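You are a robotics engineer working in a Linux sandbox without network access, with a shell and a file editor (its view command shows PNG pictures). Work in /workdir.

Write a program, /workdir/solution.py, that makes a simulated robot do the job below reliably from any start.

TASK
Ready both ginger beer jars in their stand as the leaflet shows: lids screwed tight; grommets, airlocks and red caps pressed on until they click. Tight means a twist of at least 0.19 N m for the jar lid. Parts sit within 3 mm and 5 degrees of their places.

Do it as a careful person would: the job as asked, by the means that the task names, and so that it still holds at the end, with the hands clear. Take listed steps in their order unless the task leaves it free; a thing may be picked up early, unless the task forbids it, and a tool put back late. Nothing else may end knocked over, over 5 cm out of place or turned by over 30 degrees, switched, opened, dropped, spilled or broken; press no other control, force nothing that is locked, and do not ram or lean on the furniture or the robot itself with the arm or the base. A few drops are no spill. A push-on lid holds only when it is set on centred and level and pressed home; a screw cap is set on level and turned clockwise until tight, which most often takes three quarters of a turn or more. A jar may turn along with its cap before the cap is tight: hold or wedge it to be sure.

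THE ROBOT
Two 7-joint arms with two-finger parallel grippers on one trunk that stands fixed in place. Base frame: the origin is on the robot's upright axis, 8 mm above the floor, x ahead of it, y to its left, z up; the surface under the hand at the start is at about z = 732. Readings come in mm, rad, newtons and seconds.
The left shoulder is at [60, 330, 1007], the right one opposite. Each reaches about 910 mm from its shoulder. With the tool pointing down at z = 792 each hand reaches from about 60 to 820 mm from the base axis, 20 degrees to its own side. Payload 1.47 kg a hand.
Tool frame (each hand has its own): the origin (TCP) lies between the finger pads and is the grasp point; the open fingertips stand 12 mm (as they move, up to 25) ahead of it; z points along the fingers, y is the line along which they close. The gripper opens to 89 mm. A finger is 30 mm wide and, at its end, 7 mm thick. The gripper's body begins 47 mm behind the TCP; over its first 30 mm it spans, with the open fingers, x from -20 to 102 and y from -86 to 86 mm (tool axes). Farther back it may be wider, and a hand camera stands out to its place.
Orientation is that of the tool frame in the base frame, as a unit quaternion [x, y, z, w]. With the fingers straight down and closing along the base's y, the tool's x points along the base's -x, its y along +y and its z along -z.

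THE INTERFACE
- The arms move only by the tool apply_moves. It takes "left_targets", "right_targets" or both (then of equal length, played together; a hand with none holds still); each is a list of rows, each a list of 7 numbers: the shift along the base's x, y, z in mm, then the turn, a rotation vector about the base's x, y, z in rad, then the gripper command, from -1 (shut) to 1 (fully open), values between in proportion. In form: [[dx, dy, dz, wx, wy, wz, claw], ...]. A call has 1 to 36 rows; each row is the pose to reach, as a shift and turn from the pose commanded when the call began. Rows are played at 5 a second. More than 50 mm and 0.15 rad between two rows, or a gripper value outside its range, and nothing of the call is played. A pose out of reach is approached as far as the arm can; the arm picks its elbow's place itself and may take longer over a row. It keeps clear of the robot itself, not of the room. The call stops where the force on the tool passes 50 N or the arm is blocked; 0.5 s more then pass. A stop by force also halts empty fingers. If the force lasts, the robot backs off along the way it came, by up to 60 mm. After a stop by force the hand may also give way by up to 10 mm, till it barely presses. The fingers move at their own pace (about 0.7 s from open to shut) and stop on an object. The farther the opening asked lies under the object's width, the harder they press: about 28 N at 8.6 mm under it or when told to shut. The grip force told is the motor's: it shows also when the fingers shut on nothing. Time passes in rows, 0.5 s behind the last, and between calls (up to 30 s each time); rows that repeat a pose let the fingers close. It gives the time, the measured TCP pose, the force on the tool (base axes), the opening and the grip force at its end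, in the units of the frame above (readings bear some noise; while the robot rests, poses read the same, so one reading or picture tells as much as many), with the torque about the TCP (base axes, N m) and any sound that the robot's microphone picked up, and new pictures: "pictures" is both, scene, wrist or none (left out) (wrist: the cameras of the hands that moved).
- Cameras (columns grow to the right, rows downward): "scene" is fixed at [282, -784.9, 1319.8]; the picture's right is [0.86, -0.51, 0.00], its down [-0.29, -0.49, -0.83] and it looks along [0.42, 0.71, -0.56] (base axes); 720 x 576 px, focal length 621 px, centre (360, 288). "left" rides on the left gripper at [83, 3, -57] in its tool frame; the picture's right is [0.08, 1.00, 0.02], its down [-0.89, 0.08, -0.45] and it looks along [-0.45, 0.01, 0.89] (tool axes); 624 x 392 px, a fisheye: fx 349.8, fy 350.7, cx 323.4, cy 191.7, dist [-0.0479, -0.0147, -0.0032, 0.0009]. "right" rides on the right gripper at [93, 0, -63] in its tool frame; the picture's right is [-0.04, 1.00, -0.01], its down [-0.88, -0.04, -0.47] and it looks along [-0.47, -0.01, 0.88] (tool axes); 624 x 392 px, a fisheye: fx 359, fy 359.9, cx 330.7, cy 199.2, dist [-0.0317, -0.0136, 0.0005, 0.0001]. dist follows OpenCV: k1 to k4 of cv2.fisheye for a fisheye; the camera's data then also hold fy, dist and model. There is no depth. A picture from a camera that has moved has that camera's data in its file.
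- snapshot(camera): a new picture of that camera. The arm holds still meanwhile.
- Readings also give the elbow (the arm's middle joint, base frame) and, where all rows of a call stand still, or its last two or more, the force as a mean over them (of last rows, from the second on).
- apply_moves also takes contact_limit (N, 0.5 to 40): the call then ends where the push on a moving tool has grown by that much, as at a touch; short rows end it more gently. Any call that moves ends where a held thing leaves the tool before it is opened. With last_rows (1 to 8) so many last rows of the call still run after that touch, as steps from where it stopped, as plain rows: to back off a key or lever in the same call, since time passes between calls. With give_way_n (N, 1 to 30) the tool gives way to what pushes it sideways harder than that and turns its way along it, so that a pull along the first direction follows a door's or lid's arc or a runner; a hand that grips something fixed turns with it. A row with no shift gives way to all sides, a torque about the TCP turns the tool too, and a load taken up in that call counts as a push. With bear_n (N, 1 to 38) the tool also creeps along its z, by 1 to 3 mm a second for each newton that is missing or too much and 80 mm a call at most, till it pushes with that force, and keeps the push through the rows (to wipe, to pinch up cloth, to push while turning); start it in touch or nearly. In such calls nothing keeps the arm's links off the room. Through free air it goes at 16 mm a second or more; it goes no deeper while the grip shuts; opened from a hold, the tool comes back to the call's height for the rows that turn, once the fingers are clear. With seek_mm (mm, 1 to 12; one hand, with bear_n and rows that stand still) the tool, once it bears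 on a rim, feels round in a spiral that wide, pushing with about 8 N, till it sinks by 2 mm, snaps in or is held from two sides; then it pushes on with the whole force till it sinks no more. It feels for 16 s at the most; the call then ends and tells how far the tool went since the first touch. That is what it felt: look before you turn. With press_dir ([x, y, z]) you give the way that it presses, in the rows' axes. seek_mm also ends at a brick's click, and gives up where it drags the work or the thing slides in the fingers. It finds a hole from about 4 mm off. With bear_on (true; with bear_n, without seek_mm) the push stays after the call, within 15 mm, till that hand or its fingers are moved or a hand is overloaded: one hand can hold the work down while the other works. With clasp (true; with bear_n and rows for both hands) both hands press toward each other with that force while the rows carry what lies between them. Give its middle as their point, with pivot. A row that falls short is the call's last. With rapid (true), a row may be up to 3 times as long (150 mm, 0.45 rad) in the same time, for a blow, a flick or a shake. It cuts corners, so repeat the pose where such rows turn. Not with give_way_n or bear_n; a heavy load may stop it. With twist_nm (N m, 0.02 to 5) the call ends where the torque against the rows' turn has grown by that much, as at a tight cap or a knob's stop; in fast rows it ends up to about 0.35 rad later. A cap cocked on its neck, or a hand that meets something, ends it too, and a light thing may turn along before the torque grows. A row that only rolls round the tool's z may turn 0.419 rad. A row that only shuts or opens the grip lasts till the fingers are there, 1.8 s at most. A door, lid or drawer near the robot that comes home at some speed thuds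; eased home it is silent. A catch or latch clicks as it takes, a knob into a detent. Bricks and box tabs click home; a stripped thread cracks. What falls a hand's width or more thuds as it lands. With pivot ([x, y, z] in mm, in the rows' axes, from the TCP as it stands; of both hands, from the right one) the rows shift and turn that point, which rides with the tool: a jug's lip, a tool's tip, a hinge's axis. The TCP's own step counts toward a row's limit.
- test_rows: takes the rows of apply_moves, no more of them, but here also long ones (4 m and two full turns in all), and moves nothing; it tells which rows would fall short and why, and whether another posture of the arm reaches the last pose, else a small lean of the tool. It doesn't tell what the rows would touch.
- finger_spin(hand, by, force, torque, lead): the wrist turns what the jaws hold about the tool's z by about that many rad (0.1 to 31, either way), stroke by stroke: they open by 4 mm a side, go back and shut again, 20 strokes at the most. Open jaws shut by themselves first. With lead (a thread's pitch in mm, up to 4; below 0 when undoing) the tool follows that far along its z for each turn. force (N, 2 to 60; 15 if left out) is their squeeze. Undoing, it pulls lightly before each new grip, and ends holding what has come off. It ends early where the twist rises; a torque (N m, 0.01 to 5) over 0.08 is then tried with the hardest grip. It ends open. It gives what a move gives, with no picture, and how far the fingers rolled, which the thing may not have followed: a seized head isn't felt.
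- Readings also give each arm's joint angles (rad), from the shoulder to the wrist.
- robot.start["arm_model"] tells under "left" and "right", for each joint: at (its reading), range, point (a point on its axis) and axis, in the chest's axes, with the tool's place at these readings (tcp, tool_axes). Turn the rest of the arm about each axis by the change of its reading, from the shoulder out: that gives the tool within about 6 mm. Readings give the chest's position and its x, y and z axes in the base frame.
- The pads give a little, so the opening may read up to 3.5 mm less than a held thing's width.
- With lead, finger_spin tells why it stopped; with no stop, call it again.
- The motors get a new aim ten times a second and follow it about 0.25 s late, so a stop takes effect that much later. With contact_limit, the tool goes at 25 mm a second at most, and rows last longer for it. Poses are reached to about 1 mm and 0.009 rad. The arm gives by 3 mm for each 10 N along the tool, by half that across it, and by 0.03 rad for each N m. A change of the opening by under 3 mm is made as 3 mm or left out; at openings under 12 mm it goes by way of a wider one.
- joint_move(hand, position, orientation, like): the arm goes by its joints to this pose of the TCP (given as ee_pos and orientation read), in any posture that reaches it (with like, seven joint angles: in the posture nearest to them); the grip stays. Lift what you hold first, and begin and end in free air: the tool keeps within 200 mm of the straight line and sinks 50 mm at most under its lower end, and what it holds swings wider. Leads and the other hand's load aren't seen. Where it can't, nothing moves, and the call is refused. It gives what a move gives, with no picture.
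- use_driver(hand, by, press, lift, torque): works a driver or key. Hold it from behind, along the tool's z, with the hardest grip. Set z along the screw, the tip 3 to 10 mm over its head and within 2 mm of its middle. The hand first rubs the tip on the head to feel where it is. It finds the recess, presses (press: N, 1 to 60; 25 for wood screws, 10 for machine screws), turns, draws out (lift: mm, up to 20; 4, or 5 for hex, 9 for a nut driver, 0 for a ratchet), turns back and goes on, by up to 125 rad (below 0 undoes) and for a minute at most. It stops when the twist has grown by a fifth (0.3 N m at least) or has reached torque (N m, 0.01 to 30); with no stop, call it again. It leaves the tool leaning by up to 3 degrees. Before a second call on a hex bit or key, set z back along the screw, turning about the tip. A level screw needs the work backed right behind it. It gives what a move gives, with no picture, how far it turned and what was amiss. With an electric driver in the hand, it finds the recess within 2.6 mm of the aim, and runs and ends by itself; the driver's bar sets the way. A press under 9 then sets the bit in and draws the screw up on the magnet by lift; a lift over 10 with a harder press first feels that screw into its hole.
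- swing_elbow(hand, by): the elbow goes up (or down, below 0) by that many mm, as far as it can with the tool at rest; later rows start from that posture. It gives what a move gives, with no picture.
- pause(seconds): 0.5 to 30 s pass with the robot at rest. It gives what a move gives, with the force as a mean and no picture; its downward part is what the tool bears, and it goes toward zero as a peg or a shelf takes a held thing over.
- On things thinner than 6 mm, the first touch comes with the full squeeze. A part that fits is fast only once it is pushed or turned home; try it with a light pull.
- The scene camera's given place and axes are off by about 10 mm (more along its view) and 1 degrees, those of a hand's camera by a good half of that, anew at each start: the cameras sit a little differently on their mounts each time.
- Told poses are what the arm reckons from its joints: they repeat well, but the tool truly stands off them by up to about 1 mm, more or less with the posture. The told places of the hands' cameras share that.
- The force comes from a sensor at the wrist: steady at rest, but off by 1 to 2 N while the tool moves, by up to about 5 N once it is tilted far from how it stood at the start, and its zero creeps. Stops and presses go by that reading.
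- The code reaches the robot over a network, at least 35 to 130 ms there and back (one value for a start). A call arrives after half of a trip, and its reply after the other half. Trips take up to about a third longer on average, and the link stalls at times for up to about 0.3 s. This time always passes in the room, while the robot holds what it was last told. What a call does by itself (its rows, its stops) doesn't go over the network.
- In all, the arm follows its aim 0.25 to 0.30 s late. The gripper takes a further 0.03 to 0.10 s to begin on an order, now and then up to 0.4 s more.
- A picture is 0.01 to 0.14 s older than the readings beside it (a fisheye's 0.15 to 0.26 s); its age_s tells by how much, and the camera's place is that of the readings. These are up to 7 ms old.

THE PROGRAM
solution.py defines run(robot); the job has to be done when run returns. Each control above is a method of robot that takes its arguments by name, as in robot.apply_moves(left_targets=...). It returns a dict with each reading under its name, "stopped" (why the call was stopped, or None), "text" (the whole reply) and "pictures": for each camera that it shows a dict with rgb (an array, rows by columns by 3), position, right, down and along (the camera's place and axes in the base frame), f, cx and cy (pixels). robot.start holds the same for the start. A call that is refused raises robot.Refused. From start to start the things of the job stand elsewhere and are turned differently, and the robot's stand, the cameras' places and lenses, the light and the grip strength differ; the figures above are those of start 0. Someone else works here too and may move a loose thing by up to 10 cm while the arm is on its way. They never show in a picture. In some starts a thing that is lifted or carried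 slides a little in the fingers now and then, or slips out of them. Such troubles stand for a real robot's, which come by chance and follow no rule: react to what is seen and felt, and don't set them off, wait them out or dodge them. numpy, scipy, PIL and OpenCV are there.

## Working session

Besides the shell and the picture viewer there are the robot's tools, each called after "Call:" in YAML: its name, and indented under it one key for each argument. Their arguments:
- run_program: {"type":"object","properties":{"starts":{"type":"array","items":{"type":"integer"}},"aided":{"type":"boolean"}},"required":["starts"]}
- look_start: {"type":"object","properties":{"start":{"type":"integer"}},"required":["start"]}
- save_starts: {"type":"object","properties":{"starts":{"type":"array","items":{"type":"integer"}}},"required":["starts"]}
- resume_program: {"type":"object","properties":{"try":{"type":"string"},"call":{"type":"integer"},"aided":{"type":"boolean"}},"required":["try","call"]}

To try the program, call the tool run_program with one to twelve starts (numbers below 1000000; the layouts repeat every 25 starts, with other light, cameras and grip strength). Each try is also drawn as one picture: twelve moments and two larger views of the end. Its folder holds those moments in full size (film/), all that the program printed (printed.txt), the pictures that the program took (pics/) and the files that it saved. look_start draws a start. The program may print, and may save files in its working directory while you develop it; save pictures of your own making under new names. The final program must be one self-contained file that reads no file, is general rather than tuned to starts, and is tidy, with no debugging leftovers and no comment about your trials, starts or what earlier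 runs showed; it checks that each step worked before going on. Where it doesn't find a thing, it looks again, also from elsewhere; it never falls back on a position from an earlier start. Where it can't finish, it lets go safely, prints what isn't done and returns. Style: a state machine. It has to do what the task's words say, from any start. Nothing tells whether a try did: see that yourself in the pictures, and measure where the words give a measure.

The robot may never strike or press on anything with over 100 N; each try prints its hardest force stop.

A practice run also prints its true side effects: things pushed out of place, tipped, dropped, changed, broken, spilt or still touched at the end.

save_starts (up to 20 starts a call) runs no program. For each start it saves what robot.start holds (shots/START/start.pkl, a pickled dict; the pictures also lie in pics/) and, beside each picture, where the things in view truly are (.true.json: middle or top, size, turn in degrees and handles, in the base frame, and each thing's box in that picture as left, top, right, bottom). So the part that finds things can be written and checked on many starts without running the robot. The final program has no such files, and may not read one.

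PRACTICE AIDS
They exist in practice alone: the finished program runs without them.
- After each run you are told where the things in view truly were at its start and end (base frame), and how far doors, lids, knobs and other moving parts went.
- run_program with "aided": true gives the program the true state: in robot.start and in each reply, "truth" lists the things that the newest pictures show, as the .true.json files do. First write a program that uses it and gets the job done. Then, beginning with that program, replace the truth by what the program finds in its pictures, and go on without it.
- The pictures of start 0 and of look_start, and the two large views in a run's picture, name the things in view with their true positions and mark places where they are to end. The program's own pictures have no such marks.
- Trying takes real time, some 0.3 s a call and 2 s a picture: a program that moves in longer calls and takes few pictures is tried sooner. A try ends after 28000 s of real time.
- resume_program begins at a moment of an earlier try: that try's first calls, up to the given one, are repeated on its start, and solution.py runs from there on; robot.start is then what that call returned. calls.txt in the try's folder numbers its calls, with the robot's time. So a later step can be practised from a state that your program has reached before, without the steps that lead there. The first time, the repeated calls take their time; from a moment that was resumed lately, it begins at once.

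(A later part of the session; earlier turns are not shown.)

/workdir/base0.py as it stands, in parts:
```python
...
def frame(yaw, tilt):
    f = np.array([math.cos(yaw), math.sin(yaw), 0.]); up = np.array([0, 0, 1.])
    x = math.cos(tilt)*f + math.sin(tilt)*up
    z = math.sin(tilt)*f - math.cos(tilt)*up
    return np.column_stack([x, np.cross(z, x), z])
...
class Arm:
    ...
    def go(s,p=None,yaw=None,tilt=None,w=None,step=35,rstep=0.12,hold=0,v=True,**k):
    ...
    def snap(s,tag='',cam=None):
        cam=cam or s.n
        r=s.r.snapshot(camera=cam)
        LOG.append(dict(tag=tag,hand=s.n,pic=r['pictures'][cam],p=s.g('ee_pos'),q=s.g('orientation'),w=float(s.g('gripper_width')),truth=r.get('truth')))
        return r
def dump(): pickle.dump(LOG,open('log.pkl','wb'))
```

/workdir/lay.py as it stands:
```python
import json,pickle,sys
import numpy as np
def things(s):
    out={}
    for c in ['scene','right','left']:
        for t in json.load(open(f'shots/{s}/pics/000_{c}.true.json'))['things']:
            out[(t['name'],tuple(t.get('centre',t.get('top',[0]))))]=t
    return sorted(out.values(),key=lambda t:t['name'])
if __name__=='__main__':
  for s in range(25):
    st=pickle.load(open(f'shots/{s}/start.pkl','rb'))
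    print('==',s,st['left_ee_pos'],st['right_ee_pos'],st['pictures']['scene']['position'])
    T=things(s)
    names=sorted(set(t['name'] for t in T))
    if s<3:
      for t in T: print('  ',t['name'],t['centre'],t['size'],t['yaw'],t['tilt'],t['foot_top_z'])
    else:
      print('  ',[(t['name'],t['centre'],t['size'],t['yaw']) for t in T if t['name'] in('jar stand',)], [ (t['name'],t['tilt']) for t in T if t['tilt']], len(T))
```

View /workdir/v/m.png

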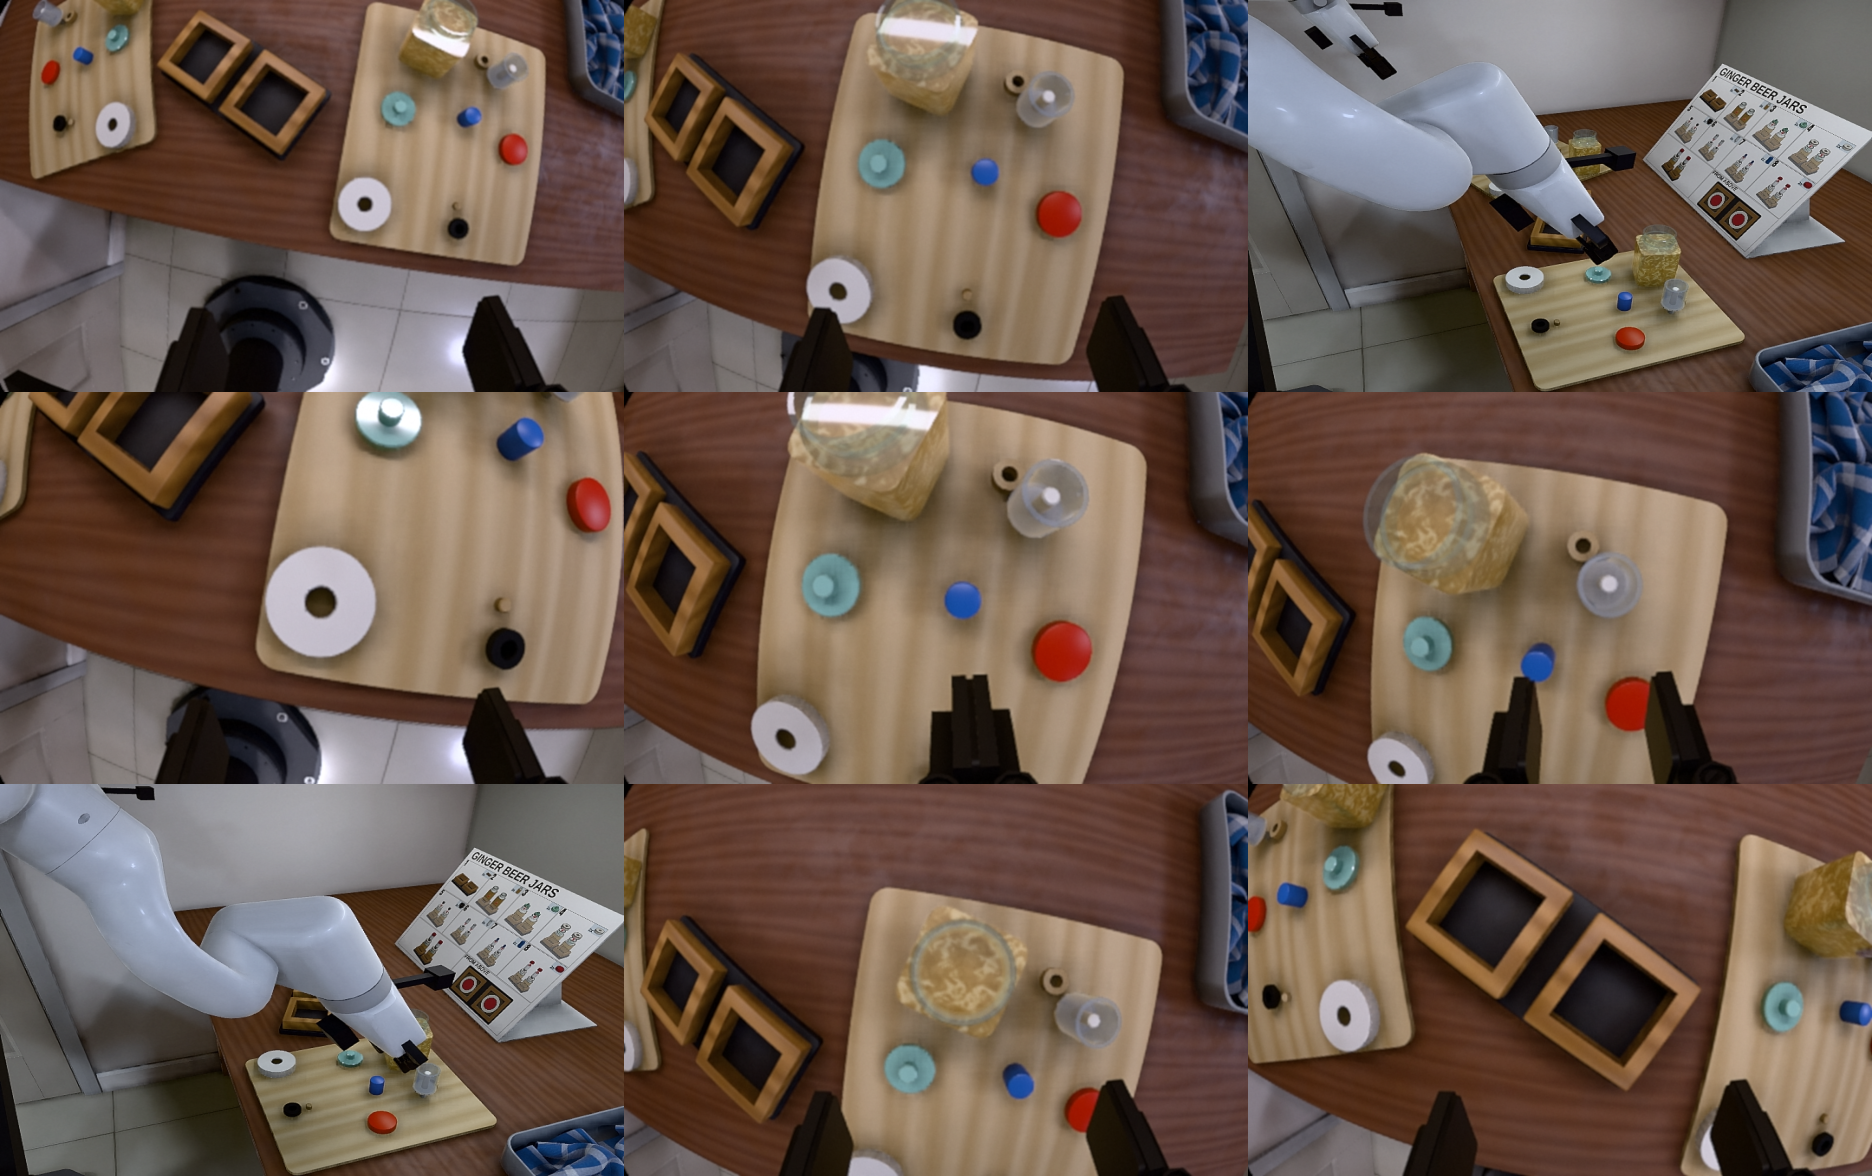

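```bash
cd /workdir && cat > reach.py <<'E'
from lay import *
import math
from base0 import frame
def stretch(sh,p,yaw,tilt):
    z=frame(yaw,tilt)[:,2]; v=np.array(p)-247*z-sh
    a=v@z; b=np.linalg.norm(v-a*z)
    return math.hypot(a,b-76)
def need(sh,p,dy=0,lim=625):
    yaw=math.atan2(p[1]-sh[1],p[0]-sh[0])+dy
    for t in range(0,90):
        R=frame(yaw,math.radians(t))
        if stretch(sh,np.array(p)-R@[-11,0,22],yaw,math.radians(t))<lim: return t
if __name__=='__main__':
  for s in range(25):
    T=things(s); st=[t for t in T if t['name']=='jar stand'][0]
    a=math.radians(st['yaw']); u=np.array([math.cos(a),math.sin(a),0]); u*=np.sign(u[1])
    o=''
    for sg in(1,-1):
        sh=np.array([60,330*sg,1007.]); pk=np.array(st['centre'])+sg*48*u
        o+=' | '+' '.join(f"{n[-4:]}:{need(sh,t['centre'])}" for n in ['starter jar','glass weight','jar lid','grommet','airlock','airlock float','dust cap'] for t in T if t['name']==n and (t['centre'][1]-st['centre'][1])*sg>0)
        o+=f" POCK {need(sh,pk+[0,0,95])} {need(sh,pk+[0,0,95],.7)} {need(sh,pk+[0,0,200])}"
    print(s,o)
E
python3 reach.py
cat base0.py > solution.py; cat >> solution.py <<'E'
def stretch(sh,p,yaw,tilt):
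    z=frame(yaw,tilt)[:,2]; v=np.array(p)-247*z-sh
    a=v@z; b=np.linalg.norm(v-a*z)
    return math.hypot(a,b-76)
def run(robot):
    L,R=Arm(robot,'left'),Arm(robot,'right')
    T=robot.start['truth']; st=[t for t in T if t['name']=='jar stand'][0]
    a=math.radians(st['yaw']); u=np.array([math.cos(a),math.sin(a),0]); u*=np.sign(u[1])
    rng=np.random.default_rng(int(st['centre'][0]))
    for A in (L,R): A.go([470,330*A.sg,1050],step=45,v=False)
    for A in (L,R): A.go(None,0,0.5,rstep=.145,v=False)
    for A in (L,R):
        A.go([550,200*A.sg,1060],0,0.55,v=False); A.snap('over')
        P={t['name']:t for t in T if (t['centre'][1]-st['centre'][1])*A.sg>0}
        c=np.mean([P[n]['centre'] for n in ['glass weight','jar lid','airlock float','dust cap']],0)
        rad=math.atan2(c[1]-A.sh[1],c[0]-A.sh[0])
        for dy,tl,z,off,w in [(0,.5,1000,(20,0),89),(.8,.5,930,(0,0),0),(0,.25,930,(0,0),30),(-.8,.5,930,(0,0),60),(0,.8,930,(0,0),15),(0,.5,930,(60,-60*A.sg),45),(0,.5,930,(60,40*A.sg),75)]:
            F=frame(rad+dy,tl); ax=F@[-.46,0,.888]; cam=F@[88,0,-60]
            tg=c+frame(rad,0)@[off[0],-off[1],0]
            p=tg-ax*(z+cam[2]-c[2])/-ax[2]-cam
            print(round(stretch(A.sh,p,rad+dy,tl)),end=' ')
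            A.go(p,rad+dy,tl,w=w,hold=1); A.snap('cal')
        for n in ['starter jar','glass weight','jar lid','grommet','airlock','airlock float','dust cap','pocket']:
            q=np.array(P[n]['centre']) if n in P else np.array(st['centre'])+A.sg*48*u
            rad=math.atan2(q[1]-A.sh[1],q[0]-A.sh[0])
            for k in range(2 if n in('starter jar','pocket','airlock') else 1):
                yaw=rad+rng.uniform(-.4,.4); tl=.3 if k==0 else .45
                while True:
                    F=frame(yaw,tl); p=q-F@([-11,0,22] if k==0 else [88,0,-60]); p[2]=P['starter jar']['foot_top_z'][1]+40
                    if stretch(A.sh,p,yaw,tl)<630: break
                    tl+=.02
                A.go(p,yaw,tl,w=min(88,(P[n]['size'][0] if n in P else 56)+14),hold=1,v=k==1); A.snap(n)
        A.go([470,330*A.sg,1000],0,.4,v=False)
    dump()
E
```

```text
0  |  jar:28 ight:12  lid:0 mmet:0 lock:17 loat:5  cap:0 POCK 18 24 23 |  jar:0 ight:0  lid:0 mmet:0 lock:0 loat:0  cap:0 POCK 0 0 0
1  |  jar:18 ight:1  lid:0 mmet:0 lock:26 loat:0  cap:5 POCK 7 8 12 |  jar:0 ight:0  lid:0 mmet:0 lock:0 loat:0  cap:0 POCK 0 0 0
2  |  jar:14 ight:0  lid:0 mmet:0 lock:6 loat:0  cap:0 POCK 3 3 8 |  jar:6 ight:0  lid:0 mmet:0 lock:9 loat:0  cap:0 POCK 2 2 8
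3  |  jar:22 ight:2  lid:0 mmet:0 lock:15 loat:1  cap:1 POCK 31 43 34 |  jar:0 ight:0  lid:0 mmet:0 lock:0 loat:0  cap:0 POCK 3 3 8
4  |  jar:3 ight:0  lid:0 mmet:0 lock:0 loat:0  cap:0 POCK 5 6 11 |  jar:20 ight:0  lid:0 mmet:0 lock:19 loat:0  cap:5 POCK 27 37 31
5  |  jar:16 ight:0  lid:0 mmet:0 lock:5 loat:0  cap:0 POCK 6 7 12 |  jar:10 ight:0  lid:0 mmet:0 lock:9 loat:0  cap:0 POCK 0 0 4
6  |  jar:7 ight:0  lid:0 mmet:0 lock:2 loat:0  cap:0 POCK 0 0 5 |  jar:9 ight:0  lid:0 mmet:0 lock:12 loat:0  cap:0 POCK 0 0 4
7  |  jar:6 ight:0  lid:0 mmet:0 lock:5 loat:0  cap:0 POCK 28 38 32 |  jar:7 ight:0  lid:0 mmet:0 lock:0 loat:0  cap:0 POCK 7 8 12
8  |  jar:0 ight:0  lid:0 mmet:0 lock:0 loat:0  cap:0 POCK 2 1 8 |  jar:17 ight:0  lid:0 mmet:0 lock:7 loat:0  cap:0 POCK 12 15 18
9  |  jar:0 ight:0  lid:0 mmet:0 lock:0 loat:0  cap:0 POCK 4 4 9 |  jar:21 ight:4  lid:0 mmet:0 lock:26 loat:2  cap:12 POCK 27 37 31
10  |  jar:0 ight:0  lid:0 mmet:0 lock:0 loat:0  cap:0 POCK 0 0 0 |  jar:7 ight:0  lid:0 mmet:0 lock:7 loat:0  cap:0 POCK 11 14 16
11  |  jar:4 ight:0  lid:0 mmet:0 lock:0 loat:0  cap:0 POCK 0 0 0 |  jar:25 ight:7  lid:0 mmet:0 lock:34 loat:8  cap:8 POCK 10 13 16
12  |  jar:9 ight:0  lid:0 mmet:0 lock:11 loat:0  cap:0 POCK 12 15 17 |  jar:0 ight:0  lid:0 mmet:0 lock:0 loat:0  cap:0 POCK 0 0 3
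13  |  jar:25 ight:5  lid:0 mmet:0 lock:19 loat:2  cap:0 POCK 19 25 24 |  jar:0 ight:0  lid:0 mmet:0 lock:0 loat:0  cap:0 POCK 0 0 0
14  |  jar:22 ight:2  lid:0 mmet:0 lock:23 loat:1  cap:7 POCK 14 17 19 |  jar:0 ight:0  lid:0 mmet:0 lock:0 loat:0  cap:0 POCK 0 0 0
15  |  jar:0 ight:0  lid:0 mmet:0 lock:4 loat:0  cap:0 POCK 2 2 8 |  jar:7 ight:0  lid:0 mmet:0 lock:5 loat:0  cap:0 POCK 4 4 9
16  |  jar:0 ight:0  lid:0 mmet:0 lock:0 loat:0  cap:0 POCK 0 0 0 |  jar:17 ight:0  lid:0 mmet:0 lock:18 loat:4  cap:6 POCK 5 6 11
17  |  jar:22 ight:8  lid:0 mmet:0 lock:18 loat:0  cap:0 POCK 21 28 26 |  jar:1 ight:0  lid:0 mmet:0 lock:0 loat:0  cap:0 POCK 0 0 4
18  |  jar:31 ight:6  lid:0 mmet:0 lock:31 loat:6  cap:10 POCK 19 25 24 |  jar:0 ight:0  lid:0 mmet:0 lock:0 loat:0  cap:0 POCK 0 0 0
19  |  jar:1 ight:0  lid:0 mmet:0 lock:0 loat:0  cap:0 POCK 2 1 7 |  jar:8 ight:0  lid:0 mmet:0 lock:5 loat:0  cap:0 POCK 4 5 10
20  |  jar:28 ight:0  lid:0 mmet:0 lock:19 loat:3  cap:0 POCK 24 32 28 |  jar:0 ight:0  lid:0 mmet:0 lock:0 loat:0  cap:0 POCK 0 0 0
21  |  jar:0 ight:0  lid:0 mmet:0 lock:0 loat:0  cap:0 POCK 0 0 6 |  jar:11 ight:0  lid:0 mmet:0 lock:14 loat:0  cap:0 POCK 12 16 18
22  |  jar:0 ight:0  lid:0 mmet:0 lock:0 loat:0  cap:0 POCK 0 0 3 |  jar:17 ight:0  lid:0 mmet:0 lock:10 loat:0  cap:3 POCK 22 28 26
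23  |  jar:20 ight:8  lid:0 mmet:0 lock:15 loat:0  cap:3 POCK 23 30 27 |  jar:0 ight:0  lid:0 mmet:0 lock:0 loat:0  cap:0 POCK 0 0 0
24  |  jar:3 ight:0  lid:0 mmet:0 lock:4 loat:0  cap:0 POCK 4 5 10 |  jar:12 ight:0  lid:0 mmet:0 lock:10 loat:0  cap:0 POCK 9 11 14
```

Call:
run_program:
  starts: [0,3,5,7,8,11,13,15,18,23]
  aided: true

```text
start 0: the program ran to its end; ended at 98 s after 82 calls; force stops 0; side effects: none; picture: runs/004_start0/film.png
truly, at the start (base frame, mm): jar stand middle [655.0, -149.0, 750.0], turned -128.0 degrees; starter jar middle [805.0, 20.0, 794.0], turned -14.0 degrees; glass weight middle [739.0, 27.0, 752.0], turned 129.0 degrees; airlock float middle [723.0, 80.0, 756.0], turned 165.0 degrees; starter jar middle [684.0, -360.0, 794.0], turned 63.0 degrees; glass weight middle [614.0, -321.0, 752.0], turned -72.0 degrees; airlock float middle [604.0, -400.0, 756.0], turned -65.0 degrees; jar lid middle [619.0, 14.0, 749.0], turned -66.0 degrees; grommet middle [635.0, 119.0, 749.0], turned 131.0 degrees; airlock middle [805.0, 156.0, 774.0], turned -41.0 degrees; dust cap middle [719.0, 158.0, 748.0], turned -160.0 degrees; jar lid middle [514.0, -280.0, 749.0], turned 158.0 degrees; grommet middle [483.0, -384.0, 749.0], turned 2.0 degrees; airlock middle [652.0, -440.0, 774.0], turned 130.0 degrees; dust cap middle [570.0, -459.0, 748.0], turned -70.0 degrees; parts board middle [590.0, -387.0, 743.0], turned -102.0 degrees
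truly, at the end (base frame, mm): jar stand middle [655.0, -149.0, 750.0], turned -128.0 degrees; starter jar middle [805.0, 20.0, 794.0], turned -14.0 degrees; glass weight middle [739.0, 27.0, 752.0], turned 129.0 degrees; airlock float middle [723.0, 80.0, 756.0], turned 165.0 degrees; starter jar middle [684.0, -360.0, 794.0], turned 63.0 degrees; glass weight middle [614.0, -321.0, 752.0], turned -72.0 degrees; airlock float middle [604.0, -400.0, 756.0], turned -65.0 degrees; jar lid middle [619.0, 14.0, 749.0], turned -66.0 degrees; grommet middle [635.0, 119.0, 749.0], turned 131.0 degrees; airlock middle [805.0, 156.0, 774.0], turned -41.0 degrees; dust cap middle [719.0, 158.0, 748.0], turned -160.0 degrees; jar lid middle [514.0, -280.0, 749.0], turned 158.0 degrees; grommet middle [483.0, -384.0, 749.0], turned 2.0 degrees; airlock middle [652.0, -440.0, 774.0], turned 130.0 degrees; dust cap middle [570.0, -459.0, 748.0], turned -70.0 degrees; parts board middle [590.0, -387.0, 743.0], turned -102.0 degrees
0 22.7 None
564 left t 23.3 p [690.8  73.6 930.4] err [ 0.4 -0.1  0.4] [-0.002  0.001 -0.001] F [ 0.  -0.1  0. ] T [0.01 0.   0.  ] w 30.0 0.2 None
524 left t 25.9 p [679.1 120.  930.9] err [-0.5 -0.3  0.9] [-0.006 -0.003 -0.002] F [ 0.2  0.  -0.3] T [-0.03  0.02 -0.02] w 60.0 0.0 None
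350 left t 28.5 p [595.8 112.2 929.9] err [ 0.4 -0.1 -0.1] [-0.002  0.001  0.003] F [ 0.8 -0.5 -0.5] T [0.02 0.05 0.  ] w 14.8 0.0 None
525 left t 30.4 p [682.7  12.  930.4] err [ 0.2 -0.1  0.4] [ 0.001 -0.001 -0.002] F [ 0.5 -0.2 -0.1] T [ 0.03  0.07 -0.01] w 44.8 0.0 None
523 left t 32.2 p [719.9 104.6 930.4] err [-0.3 -0.1  0.4] [-0.001 -0.    -0.002] F [ 0.3 -0.4 -0.2] T [0.04 0.03 0.  ] w 74.8 0.1 None
left t 35.8 p [767.6  57.  887.8] err [ 0.5 -0.3  0.8] [-0.004  0.     0.003] F [ 0.1 -0.1 -0.2] T [0. 0. 0.] w 70.0 0.0 None
left t 45.4 p [758.  181.5 887.1] err [-0.5 -0.1  0.1] [-0.003 -0.001 -0.001] F [ 0.3 -0.5 -0.6] T [0.05 0.01 0.  ] w 44.8 0.0 None
left t 54.0 p [633.6 -96.1 887.9] err [0.1 0.4 0.9] [-0.007  0.001 -0.004] F [ 0.4 -0.5 -0.2] T [0.06 0.05 0.01] w 70.0 0.1 None
343 right t 61.5 p [ 539.4 -362.5 1000. ] err [-0.1  0.1  0. ] [-0.004 -0.001  0.003] F [-0.1  0.2 -0.4] T [-0.04 -0.04  0.02] w 88.8 0.2 None
362 right t 64.0 p [ 535.4 -401.1  930.5] err [0.4 0.3 0.5] [-0.    -0.002 -0.   ] F [-0.3  0.2 -0.5] T [-0.02 -0.08 -0.01] w 0.0 23.0 None
398 right t 66.4 p [ 564.8 -363.7  930.2] err [-0.3  0.6  0.2] [-0.003 -0.007 -0.003] F [-0.2  0.3 -0.3] T [-0.05 -0.05  0.  ] w 30.0 0.0 None
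362 right t 68.8 p [ 540.2 -323.1  930.2] err [-0.1  0.3  0.2] [ 0.001  0.001 -0.001] F [ 0.2  0.1 -0.1] T [-0.03  0.02  0.01] w 60.0 0.0 None
178 right t 71.5 p [ 462.5 -356.6  929.6] err [-0.3  0.8 -0.4] [-0.001 -0.002 -0.002] F [-0.3  0.2 -0.4] T [-0.04 -0.08  0.03] w 14.8 0.1 None
357 right t 73.5 p [ 585.2 -304.7  929.8] err [ 0.1  0.8 -0.2] [-0.003 -0.002 -0.003] F [ 0.3  0.6 -0.4] T [-0.08  0.01 -0.02] w 44.8 0.0 None
354 right t 75.1 p [ 578.1 -404.8  929.6] err [-0.2  0.5 -0.4] [-0.002 -0.002  0.001] F [-0.3  0.4 -0.1] T [-0.06 -0.06  0.01] w 74.8 0.0 None
right t 78.6 p [ 631.2 -368.8  886.8] err [-0.5  0.7 -0.2] [-0.004 -0.002  0.002] F [-0.3  0.  -0.3] T [-0.01 -0.07  0.01] w 70.0 0.0 None
right t 88.1 p [ 598.9 -436.2  886.9] err [-0.   1.  -0.1] [-0.005  0.002  0.003] F [-0.4  0.2 -0.2] T [-0.03 -0.07  0.01] w 44.8 0.1 None
right t 95.3 p [ 572.9 -195.3  886.7] err [-0.1  0.1 -0.3] [ 0.001  0.003 -0.003] F [-0.3  0.3 -0.5] T [-0.05 -0.07  0.  ] w 70.0 0.1 None

start 3: the program ran to its end; ended at 95 s after 82 calls; force stops 0; side effects: none; picture: runs/004_start3/film.png
truly, at the start (base frame, mm): jar stand middle [750.0, -123.0, 748.0], turned -110.0 degrees; starter jar middle [798.0, 64.0, 792.0], turned 97.0 degrees; glass weight middle [689.0, 33.0, 750.0], turned -145.0 degrees; airlock float middle [725.0, 141.0, 754.0], turned 65.0 degrees; starter jar middle [704.0, -315.0, 792.0], turned 35.0 degrees; glass weight middle [619.0, -298.0, 750.0], turned 130.0 degrees; airlock float middle [640.0, -350.0, 754.0], turned 63.0 degrees; jar lid middle [635.0, 56.0, 747.0], turned -106.0 degrees; grommet middle [642.0, 118.0, 747.0], turned -161.0 degrees; airlock middle [791.0, 148.0, 772.0], turned -154.0 degrees; dust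 cap middle [743.0, 212.0, 746.0], turned 158.0 degrees; jar lid middle [554.0, -268.0, 747.0], turned -167.0 degrees; grommet middle [525.0, -368.0, 747.0], turned -149.0 degrees; airlock middle [702.0, -378.0, 772.0], turned -57.0 degrees; dust cap middle [637.0, -409.0, 746.0], turned -61.0 degrees; parts board middle [715.0, 117.0, 741.0], turned -94.0 degrees
truly, at the end (base frame, mm): jar stand middle [750.0, -123.0, 748.0], turned -110.0 degrees; starter jar middle [798.0, 64.0, 792.0], turned 97.0 degrees; glass weight middle [689.0, 33.0, 750.0], turned -145.0 degrees; airlock float middle [725.0, 141.0, 754.0], turned 65.0 degrees; starter jar middle [704.0, -315.0, 792.0], turned 35.0 degrees; glass weight middle [619.0, -298.0, 750.0], turned 130.0 degrees; airlock float middle [640.0, -350.0, 754.0], turned 63.0 degrees; jar lid middle [635.0, 56.0, 747.0], turned -106.0 degrees; grommet middle [642.0, 118.0, 747.0], turned -161.0 degrees; airlock middle [791.0, 148.0, 772.0], turned -154.0 degrees; dust cap middle [743.0, 212.0, 746.0], turned 158.0 degrees; jar lid middle [554.0, -268.0, 747.0], turned -167.0 degrees; grommet middle [525.0, -368.0, 747.0], turned -149.0 degrees; airlock middle [702.0, -378.0, 772.0], turned -57.0 degrees; dust cap middle [637.0, -409.0, 746.0], turned -61.0 degrees; parts board middle [628.0, -356.0, 741.0], turned -100.0 degrees
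ne
549 left t 21.8 p [688.8 113.4 930.1] err [ 0.2 -0.3  0.1] [-0.001  0.    -0.003] F [ 0.1 -0.2 -0.4] T [0.02 0.   0.  ] w 30.0 0.1 None
509 left t 24.2 p [675.1 159.8 930.2] err [ 0.3 -0.1  0.2] [ 0.001 -0.002 -0.003] F [ 0.1 -0.2 -0.2] T [0.03 0.02 0.01] w 59.9 0.1 None
333 left t 26.9 p [590.4 146.9 930.3] err [-0.2 -0.6  0.3] [ 0.002 -0.001 -0.004] F [-0.1 -0.3 -0.7] T [ 0.   -0.04  0.01] w 15.1 0.1 None
509 left t 28.8 p [683.7  51.3 929.9] err [ 0.1 -0.7 -0.1] [ 0.001 -0.004 -0.   ] F [ 0.2 -0.1 -0.2] T [0.02 0.02 0.01] w 45.1 0.0 None
507 left t 30.4 p [716.3 146.5 930.8] err [ 0.1 -0.   0.8] [ 0.    -0.004  0.002] F [ 0.  -0.1 -0.4] T [ 0.02 -0.02  0.  ] w 75.3 0.0 None
left t 34.0 p [754.3  94.8 885.5] err [-0.6 -0.3  0.5] [-0.001 -0.001 -0.002] F [ 0.3  0.  -0.5] T [-0.02  0.02 -0.01] w 70.0 0.1 None
left t 42.5 p [738.6 158.  884.6] err [-0.2 -0.2 -0.4] [-0.003 -0.002 -0.003] F [-0.6  0.  -0.6] T [ 0.02 -0.08  0.  ] w 45.1 0.1 None
left t 50.7 p [730.9 -38.5 885.2] err [-0.2 -0.3  0.2] [ 0.001 -0.002 -0.005] F [ 0.1 -0.3 -0.5] T [0.03 0.01 0.02] w 70.0 0.0 None
374 right t 58.6 p [ 576.4 -331.9  999.2] err [-0.  -0.7 -0.8] [ 0.    -0.001  0.   ] F [-0.5  0.1  0.7] T [-0.05 -0.03  0.04] w 88.8 0.0 None
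395 right t 60.9 p [ 574.8 -369.9  930.3] err [0.4 0.4 0.3] [-0.003 -0.001 -0.004] F [ 0.3 -0.3  0.3] T [0.01 0.03 0.07] w 0.0 23.1 None
432 right t 63.3 p [ 602.3 -331.   930. ] err [-0.2  0.2  0. ] [-0.004 -0.003  0.004] F [-0.4  0.1  0.1] T [-0.04 -0.07  0.02] w 30.0 0.0 None
395 right t 65.6 p [ 574.5 -291.4  931. ] err [-0.1  0.6  1. ] [ 0.     0.002 -0.002] F [-0.8  0.1  0.6] T [-0.01 -0.09  0.09] w 59.9 0.0 None
213 right t 68.2 p [ 498.6 -331.5  930.4] err [-0.3 -0.5  0.4] [ 0.002  0.001 -0.003] F [-0.1 -0.1  1.1] T [-0.03  0.07  0.09] w 14.8 0.1 None
391 right t 70.1 p [ 617.7 -270.7  930.3] err [-0.4  0.6  0.3] [-0.005 -0.001 -0.001] F [-0.2  0.1  0.6] T [-0.03  0.01  0.06] w 44.8 0.0 None
389 right t 71.7 p [ 617.5 -371.4  929.6] err [-0.4 -0.1 -0.4] [-0.001 -0.001 -0.   ] F [-0.8  0.3  0.8] T [-0.07 -0.07  0.05] w 74.8 0.1 None
right t 74.7 p [ 650.5 -314.3  885. ] err [-0.4  0.5  0. ] [-0.002 -0.002 -0.005] F [-0.4  0.1  0.7] T [-0.02 -0.02  0.05] w 70.0 0.0 None
right t 83.5 p [ 648.9 -378.1  885.5] err [0.  0.6 0.5] [-0.    -0.002 -0.002] F [-0.4 -0.1  0.6] T [ 0.   -0.04  0.07] w 44.8 0.1 None
right t 92.0 p [ 683.8 -185.6  884.9] err [ 0.2  0.5 -0.1] [-0.    -0.001 -0.   ] F [-0.1 -0.5  0.3] T [ 0.04 -0.01  0.08] w 70.0 0.1 None

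start 5: the program ran to its end; ended at 100 s after 82 calls; force stops 0; side effects: none; picture: runs/004_start5/film.png
truly, at the start (base frame, mm): jar stand middle [686.0, -51.0, 754.0], turned -89.0 degrees; starter jar middle [793.0, 137.0, 797.0], turned -83.0 degrees; glass weight middle [709.0, 144.0, 756.0], turned 32.0 degrees; airlock float middle [690.0, 190.0, 760.0], turned -157.0 degrees; starter jar middle [787.0, -257.0, 797.0], turned 130.0 degrees; glass weight middle [702.0, -209.0, 756.0], turned -117.0 degrees; airlock float middle [694.0, -297.0, 760.0], turned -108.0 degrees; jar lid middle [598.0, 131.0, 753.0], turned -16.0 degrees; grommet middle [580.0, 210.0, 753.0], turned 179.0 degrees; airlock middle [763.0, 224.0, 777.0], turned 3.0 degrees; dust cap middle [702.0, 275.0, 751.0], turned 69.0 degrees; jar lid middle [637.0, -227.0, 753.0], turned 133.0 degrees; grommet middle [607.0, -277.0, 753.0], turned 150.0 degrees; airlock middle [790.0, -348.0, 777.0], turned -103.0 degrees; dust cap middle [721.0, -375.0, 751.0], turned -100.0 degrees; parts board middle [687.0, 200.0, 747.0], turned -78.0 degrees
truly, at the end (base frame, mm): jar stand middle [686.0, -51.0, 754.0], turned -89.0 degrees; starter jar middle [793.0, 137.0, 797.0], turned -83.0 degrees; glass weight middle [709.0, 144.0, 756.0], turned 32.0 degrees; airlock float middle [690.0, 190.0, 760.0], turned -157.0 degrees; starter jar middle [787.0, -257.0, 797.0], turned 130.0 degrees; glass weight middle [702.0, -209.0, 756.0], turned -117.0 degrees; airlock float middle [694.0, -297.0, 760.0], turned -108.0 degrees; jar lid middle [598.0, 131.0, 753.0], turned -16.0 degrees; grommet middle [580.0, 210.0, 753.0], turned 179.0 degrees; airlock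 middle [763.0, 224.0, 777.0], turned 3.0 degrees; dust cap middle [702.0, 275.0, 751.0], turned 69.0 degrees; jar lid middle [637.0, -227.0, 753.0], turned 133.0 degrees; grommet middle [607.0, -277.0, 753.0], turned 150.0 degrees; airlock middle [790.0, -348.0, 777.0], turned -103.0 degrees; dust cap middle [721.0, -375.0, 751.0], turned -100.0 degrees; parts board middle [687.0, 200.0, 747.0], turned -78.0 degrees
.2] T [0.01 0.02 0.02] w 0.0 22.9 None
506 left t 21.4 p [663.9 187.8 930.2] err [0.1 0.2 0.2] [0.001 0.002 0.001] F [ 0.2  0.  -0.3] T [-0.01  0.02  0.  ] w 29.9 0.1 None
468 left t 23.8 p [646.9 231.8 930.1] err [0.1 0.1 0.1] [-0.001  0.004  0.002] F [ 0.7 -0.3 -0.3] T [ 0.01  0.07 -0.02] w 59.8 0.0 None
293 left t 27.1 p [565.4 211.  929.3] err [-0.7  0.4 -0.7] [-0.002  0.002 -0.   ] F [ 0.8  0.  -0.5] T [-0.02  0.03 -0.03] w 15.3 0.0 None
467 left t 29.5 p [666.1 125.9 929.9] err [-0.3  0.6 -0.1] [-0.001  0.004  0.002] F [0.8 0.2 0.2] T [-0.02  0.1  -0.02] w 45.2 0.1 None
465 left t 31.1 p [689.4 222.8 929.6] err [ 0.   0.2 -0.4] [-0.     0.001 -0.002] F [ 0.4 -0.1 -0.1] T [0.   0.04 0.  ] w 75.1 0.0 None
left t 34.3 p [660.4 215.3 919.9] err [-81.   65.6  31.9] [-0.038 -0.146  0.022] F [ 0.5 -0.1  0. ] T [0.01 0.07 0.01] w 68.0 0.0 None
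left t 43.5 p [631.2 256.3 898. ] err [-82.8  11.7  10. ] [-0.016 -0.046  0.032] F [ 0.2 -0.3 -0.5] T [0.01 0.   0.02] w 43.9 0.0 None
left t 51.3 p [563.   44.5 898.6] err [-83.1  11.5  10.6] [-0.035 -0.039  0.029] F [ 0.6 -0.2 -0.8] T [-0.02  0.03 -0.01] w 70.0 0.1 None
445 right t 60.1 p [ 653.1 -278.  1000.3] err [0.4 2.  0.3] [ 0.002 -0.002  0.005] F [-0.2  0.1 -0.1] T [-0.02 -0.04 -0.01] w 88.7 0.0 None
467 right t 62.5 p [ 654.1 -318.4  930.5] err [0.1 0.7 0.5] [-0.004 -0.001  0.009] F [ 0.1 -0.1  0.2] T [0.01 0.03 0.01] w 0.0 23.0 None
506 right t 64.9 p [ 677.8 -276.4  930.7] err [0.5 1.5 0.7] [-0.001  0.001  0.003] F [ 0.3  0.1 -0.2] T [-0.01  0.03  0.  ] w 29.9 0.0 None
467 right t 67.4 p [ 648.1 -240.1  930.7] err [0.7 1.2 0.7] [-0.007 -0.002  0.006] F [-0.1 -0.1  0. ] T [ 0.02 -0.02  0.01] w 59.8 0.1 None
292 right t 70.6 p [ 577.7 -285.3  930.4] err [0.5 1.1 0.4] [-0.005 -0.     0.005] F [-0.1  0.   0. ] T [ 0.    0.   -0.01] w 15.0 0.0 None
466 right t 72.9 p [ 689.3 -214.7  930.7] err [0.3 2.  0.7] [ 0.003 -0.002  0.003] F [ 0.1 -0.4  0.2] T [0.06 0.02 0.03] w 44.9 0.1 None
464 right t 74.6 p [ 697.8 -315.2  930.6] err [0.4 1.2 0.6] [ 0.002 -0.004  0.005] F [-0.1  0.1  0.2] T [-0.01  0.01 -0.01] w 74.8 0.1 None
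right t 78.0 p [ 740.2 -280.7  888.8] err [0.1 1.4 0.8] [-0.001 -0.002  0.005] F [ 0.   0.  -0.8] T [ 0.03 -0.03  0.  ] w 67.7 0.1 None
right t 88.5 p [ 741.1 -326.8  889.1] err [0.2 0.9 1.1] [0.    0.    0.005] F [ 0.1 -0.3 -0.1] T [0.05 0.01 0.02] w 43.5 0.0 None
right t 97.5 p [ 633.7 -101.5  888.8] err [-0.1  0.9  0.8] [0.002 0.002 0.008] F [ 0.3 -0.1  0. ] T [0.03 0.04 0.01] w 69.7 0.1 None

start 7: the program ran to its end; ended at 91 s after 82 calls; force stops 0; side effects: none; picture: runs/004_start7/film.png
truly, at the start (base frame, mm): jar stand middle [757.0, -62.0, 763.0], turned -123.0 degrees; starter jar middle [750.0, 143.0, 806.0], turned -80.0 degrees; glass weight middle [686.0, 150.0, 764.0], turned -40.0 degrees; airlock float middle [702.0, 192.0, 768.0], turned 148.0 degrees; starter jar middle [773.0, -260.0, 806.0], turned 142.0 degrees; glass weight middle [678.0, -236.0, 764.0], turned -61.0 degrees; airlock float middle [650.0, -290.0, 768.0], turned 35.0 degrees; jar lid middle [598.0, 136.0, 762.0], turned -94.0 degrees; grommet middle [624.0, 205.0, 761.0], turned -99.0 degrees; airlock middle [765.0, 246.0, 786.0], turned -68.0 degrees; dust cap middle [693.0, 290.0, 760.0], turned 147.0 degrees; jar lid middle [590.0, -198.0, 762.0], turned 159.0 degrees; grommet middle [573.0, -278.0, 761.0], turned 28.0 degrees; airlock middle [741.0, -324.0, 786.0], turned 128.0 degrees; dust cap middle [670.0, -354.0, 760.0], turned 124.0 degrees; parts board middle [694.0, 210.0, 755.0], turned -93.0 degrees
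truly, at the end (base frame, mm): jar stand middle [757.0, -62.0, 763.0], turned -123.0 degrees; starter jar middle [750.0, 143.0, 806.0], turned -80.0 degrees; glass weight middle [686.0, 150.0, 764.0], turned -40.0 degrees; airlock float middle [702.0, 192.0, 768.0], turned 148.0 degrees; starter jar middle [773.0, -260.0, 806.0], turned 142.0 degrees; glass weight middle [678.0, -236.0, 764.0], turned -61.0 degrees; airlock float middle [650.0, -290.0, 768.0], turned 35.0 degrees; jar lid middle [598.0, 136.0, 762.0], turned -94.0 degrees; grommet middle [624.0, 205.0, 761.0], turned -99.0 degrees; airlock middle [765.0, 246.0, 786.0], turned -68.0 degrees; dust cap middle [693.0, 290.0, 760.0], turned 147.0 degrees; jar lid middle [590.0, -198.0, 762.0], turned 159.0 degrees; grommet middle [573.0, -278.0, 761.0], turned 28.0 degrees; airlock middle [741.0, -324.0, 786.0], turned 128.0 degrees; dust cap middle [670.0, -354.0, 760.0], turned 124.0 degrees; parts board middle [694.0, 210.0, 755.0], turned -93.0 degrees
2.0 None
498 left t 20.6 p [657.2 194.9 929.9] err [ 0.4 -0.  -0.1] [-0.002  0.002  0.   ] F [-0.2  0.   0. ] T [ 0.   -0.03 -0.01] w 30.0 0.1 None
462 left t 22.9 p [641.3 238.7 930.5] err [-0.2  0.4  0.5] [-0.001 -0.     0.002] F [ 0.1 -0.6  0.3] T [0.09 0.02 0.02] w 60.1 0.1 None
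289 left t 25.6 p [563.2 216.4 930. ] err [-0.4  0.4  0. ] [ 0.001 -0.002 -0.001] F [ 0.1 -1.  -0.3] T [ 0.09 -0.02  0.08] w 15.3 0.1 None
461 left t 27.8 p [661.7 132.5 929.4] err [-0.4  0.3 -0.6] [-0.     0.002 -0.003] F [ 0.2 -0.3 -0.2] T [ 0.04 -0.02  0.01] w 45.2 0.0 None
459 left t 29.5 p [683.7 229.9 929.8] err [-0.5  0.2 -0.2] [-0.002  0.    -0.003] F [ 0.2 -0.6 -0.4] T [ 0.07 -0.01  0.02] w 75.2 0.0 None
left t 32.2 p [655.1 216.3 918.6] err [-44.8  55.6  20.6] [-0.035 -0.125 -0.071] F [ 0.  -0.6 -0.2] T [ 0.07 -0.02  0.03] w 69.2 0.1 None
left t 39.8 p [655.4 314.  918.1] err [-59.1  51.5  20.1] [-0.041 -0.127 -0.057] F [ 0.2 -0.4 -0.3] T [ 0.04 -0.01  0.01] w 44.0 0.0 None
left t 47.0 p [668.3  92.  918.2] err [-70.   85.2  20.2] [-0.061 -0.094 -0.065] F [ 0.3 -0.9  0.2] T [0.12 0.05 0.03] w 70.0 0.0 None
408 right t 54.8 p [ 611.9 -272.2 1000.7] err [0.5 1.  0.7] [ 0.001 -0.002  0.001] F [-0.1  0.1  0.2] T [-0.02 -0.03  0.03] w 88.8 0.0 None
430 right t 57.0 p [ 613.9 -310.7  930.1] err [0.5 1.4 0.1] [-0.003  0.004  0.007] F [-0.2  0.   0.1] T [-0.01 -0.03  0.01] w 0.0 22.5 None
465 right t 59.3 p [ 633.8 -269.7  930.9] err [-0.   1.2  0.9] [ 0.001 -0.001  0.   ] F [0.2 0.  0.1] T [0.   0.01 0.02] w 30.0 0.0 None
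430 right t 61.6 p [ 606.2 -233.3  930.6] err [0.8 1.4 0.6] [ 0.002 -0.001  0.005] F [-0.2 -0.2  0.3] T [ 0.03 -0.02  0.05] w 60.1 0.0 None
254 right t 64.1 p [ 538.8 -279.7  930.2] err [0.1 1.  0.2] [0.001 0.006 0.002] F [-0.3  0.   0.4] T [-0.05 -0.03  0.05] w 14.4 0.1 None
427 right t 66.1 p [ 647.4 -208.3  930.2] err [0.8 0.9 0.2] [-0.001  0.     0.006] F [ 0.  -0.7  0.5] T [ 0.05 -0.02  0.08] w 44.4 0.1 None
425 right t 67.7 p [ 656.8 -308.   930.1] err [-0.   0.7  0.1] [-0.001  0.     0.004] F [-0.2  0.   0.2] T [-0.02 -0.03  0.03] w 75.6 0.1 None
right t 70.8 p [ 720.2 -265.3  898.6] err [-0.   1.1  0.6] [ 0.001 -0.001  0.001] F [-0.5 -0.3  0.2] T [ 0.01 -0.08  0.04] w 68.5 0.0 None
right t 78.9 p [ 692.  -305.   898.7] err [1.1 1.3 0.7] [-0.     0.004  0.009] F [-0.5 -0.5  0.1] T [ 0.06 -0.08  0.07] w 43.5 0.0 None
right t 87.4 p [ 688.2 -133.   897.9] err [ 0.   0.9 -0.1] [-0.004  0.002  0.005] F [ 0.  -0.2  0.3] T [0.01 0.   0.04] w 69.6 0.0 None

start 8: the program ran to its end; ended at 94 s after 82 calls; force stops 0; side effects: none; picture: runs/004_start8/film.png
truly, at the start (base frame, mm): jar stand middle [707.0, 66.0, 769.0], turned -90.0 degrees; starter jar middle [725.0, 274.0, 816.0], turned -71.0 degrees; glass weight middle [647.0, 252.0, 771.0], turned 104.0 degrees; airlock float middle [648.0, 340.0, 775.0], turned 60.0 degrees; starter jar middle [784.0, -94.0, 816.0], turned 39.0 degrees; glass weight middle [687.0, -87.0, 771.0], turned 60.0 degrees; airlock float middle [704.0, -207.0, 775.0], turned -116.0 degrees; jar lid middle [527.0, 254.0, 768.0], turned 76.0 degrees; grommet middle [532.0, 363.0, 768.0], turned 137.0 degrees; airlock middle [713.0, 338.0, 795.0], turned 82.0 degrees; dust cap middle [660.0, 402.0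, 766.0], turned -33.0 degrees; jar lid middle [589.0, -100.0, 768.0], turned -88.0 degrees; grommet middle [599.0, -181.0, 768.0], turned -38.0 degrees; airlock middle [771.0, -227.0, 795.0], turned -36.0 degrees; dust cap middle [716.0, -285.0, 766.0], turned 109.0 degrees; parts board middle [631.0, 328.0, 762.0], turned -90.0 degrees
truly, at the end (base frame, mm): jar stand middle [707.0, 66.0, 769.0], turned -90.0 degrees; starter jar middle [725.0, 274.0, 816.0], turned -71.0 degrees; glass weight middle [647.0, 252.0, 771.0], turned 104.0 degrees; airlock float middle [648.0, 340.0, 775.0], turned 60.0 degrees; starter jar middle [784.0, -94.0, 816.0], turned 39.0 degrees; glass weight middle [687.0, -87.0, 771.0], turned 60.0 degrees; airlock float middle [704.0, -207.0, 775.0], turned -116.0 degrees; jar lid middle [527.0, 254.0, 768.0], turned 76.0 degrees; grommet middle [532.0, 363.0, 768.0], turned 137.0 degrees; airlock middle [713.0, 338.0, 795.0], turned 82.0 degrees; dust cap middle [660.0, 402.0, 766.0], turned -33.0 degrees; jar lid middle [589.0, -100.0, 768.0], turned -88.0 degrees; grommet middle [599.0, -181.0, 768.0], turned -38.0 degrees; airlock middle [771.0, -227.0, 795.0], turned -36.0 degrees; dust cap middle [716.0, -285.0, 766.0], turned 109.0 degrees; parts board middle [631.0, 328.0, 762.0], turned -90.0 degrees
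ft t 21.5 p [606.1 312.  929.5] err [ 0.4 -0.5 -0.5] [-0.003  0.003 -0.005] F [ 0.3  0.5 -0.2] T [-0.08  0.04 -0.01] w 29.9 0.0 None
403 left t 23.9 p [584.2 352.2 930.1] err [0.1 0.2 0.1] [ 0.001 -0.002  0.001] F [-0.4  0.2 -0.3] T [-0.05 -0.05  0.01] w 60.0 0.0 None
228 left t 26.6 p [513.7 316.1 930.4] err [-0.2  0.7  0.4] [ 0.001  0.003 -0.   ] F [ 0.   0.9 -0.6] T [-0.1  -0.06 -0.08] w 14.5 0.1 None
399 left t 29.0 p [624.8 251.5 930. ] err [ 0.3 -0.3  0. ] [ 0.001  0.003 -0.003] F [-0.5  0.8  0.2] T [-0.12 -0.05 -0.04] w 45.5 0.0 None
397 left t 30.6 p [627.8 352.3 929.6] err [ 0.1  0.5 -0.4] [ 0.003  0.001 -0.002] F [-0.4  0.9  0.2] T [-0.13 -0.03 -0.05] w 75.7 0.1 None
left t 34.0 p [643.6 295.7 918.8] err [-28.3  21.1   5.8] [ 0.008 -0.056 -0.016] F [ 0.1  0.8 -0.1] T [-0.11  0.01 -0.03] w 72.5 0.1 None
left t 42.8 p [632.8 347.1 918. ] err [-28.6  21.6   5. ] [ 0.018 -0.053 -0.019] F [-0.4  0.4 -0.1] T [-0.07 -0.04 -0.02] w 46.5 0.0 None
left t 50.7 p [628.8 178.7 918.4] err [-32.   38.4   5.4] [-0.022 -0.054  0.006] F [-0.6  0.  -0.1] T [-0.01 -0.07  0.02] w 70.4 0.0 None
449 right t 56.9 p [ 640.1 -178.5 1000.2] err [0.6 0.2 0.2] [-0.005  0.004 -0.002] F [ 0.3 -0.2  0.3] T [0.03 0.07 0.01] w 88.8 0.1 None
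471 right t 59.3 p [ 647.2 -215.9  930.4] err [-0.1  0.9  0.4] [-0.004 -0.003 -0.002] F [ 0.1  0.1 -0.1] T [-0.01  0.01 -0.01] w 0.0 22.7 None
506 right t 61.7 p [ 660.  -173.2  929.8] err [ 0.3  0.3 -0.2] [-0.001 -0.001 -0.003] F [0.3 0.  0.3] T [0.   0.05 0.  ] w 29.9 0.1 None
471 right t 64.1 p [ 627.9 -141.   930.6] err [0.2 0.7 0.6] [-0.002 -0.003  0.001] F [ 0.2  0.1 -0.4] T [-0.02  0.01 -0.03] w 60.0 0.0 None
301 right t 67.3 p [ 570.3 -195.9  930.6] err [-0.5  0.8  0.6] [-0.002  0.001 -0.004] F [ 0.2  0.2 -0.3] T [-0.01 -0.01 -0.03] w 14.7 0.1 None
470 right t 69.3 p [ 664.6 -109.5  930.2] err [0.  0.7 0.2] [-0.005  0.004 -0.002] F [ 0.1  0.4 -0.2] T [-0.03 -0.02 -0.03] w 44.9 0.0 None
468 right t 70.9 p [ 689.8 -206.7  929.9] err [-0.   0.3 -0.1] [-0.003  0.005 -0.001] F [0.1 0.1 0. ] T [-0.01  0.01  0.  ] w 74.8 0.1 None
right t 74.1 p [ 655.3 -188.6  926.7] err [-75.9 -88.8  13.7] [ 0.03  -0.136 -0.225] F [ 0.1  0.1 -0.1] T [-0.02  0.   -0.01] w 74.8 0.1 None
right t 83.8 p [ 641.8 -315.9  926.7] err [-76.1 -88.8  13.7] [ 0.016 -0.144 -0.226] F [ 0.   0.3 -0.3] T [-0.04 -0.03 -0.01] w 46.7 0.1 None
right t 91.3 p [583.6 -94.5 926.1] err [-76.5 -87.5  13.1] [ 0.078 -0.121 -0.231] F [ 0.3 -0.1 -0.5] T [0.03 0.   0.02] w 69.7 0.1 None

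start 11: the program ran to its end; ended at 98 s after 82 calls; force stops 0; side effects: none; picture: runs/004_start11/film.png
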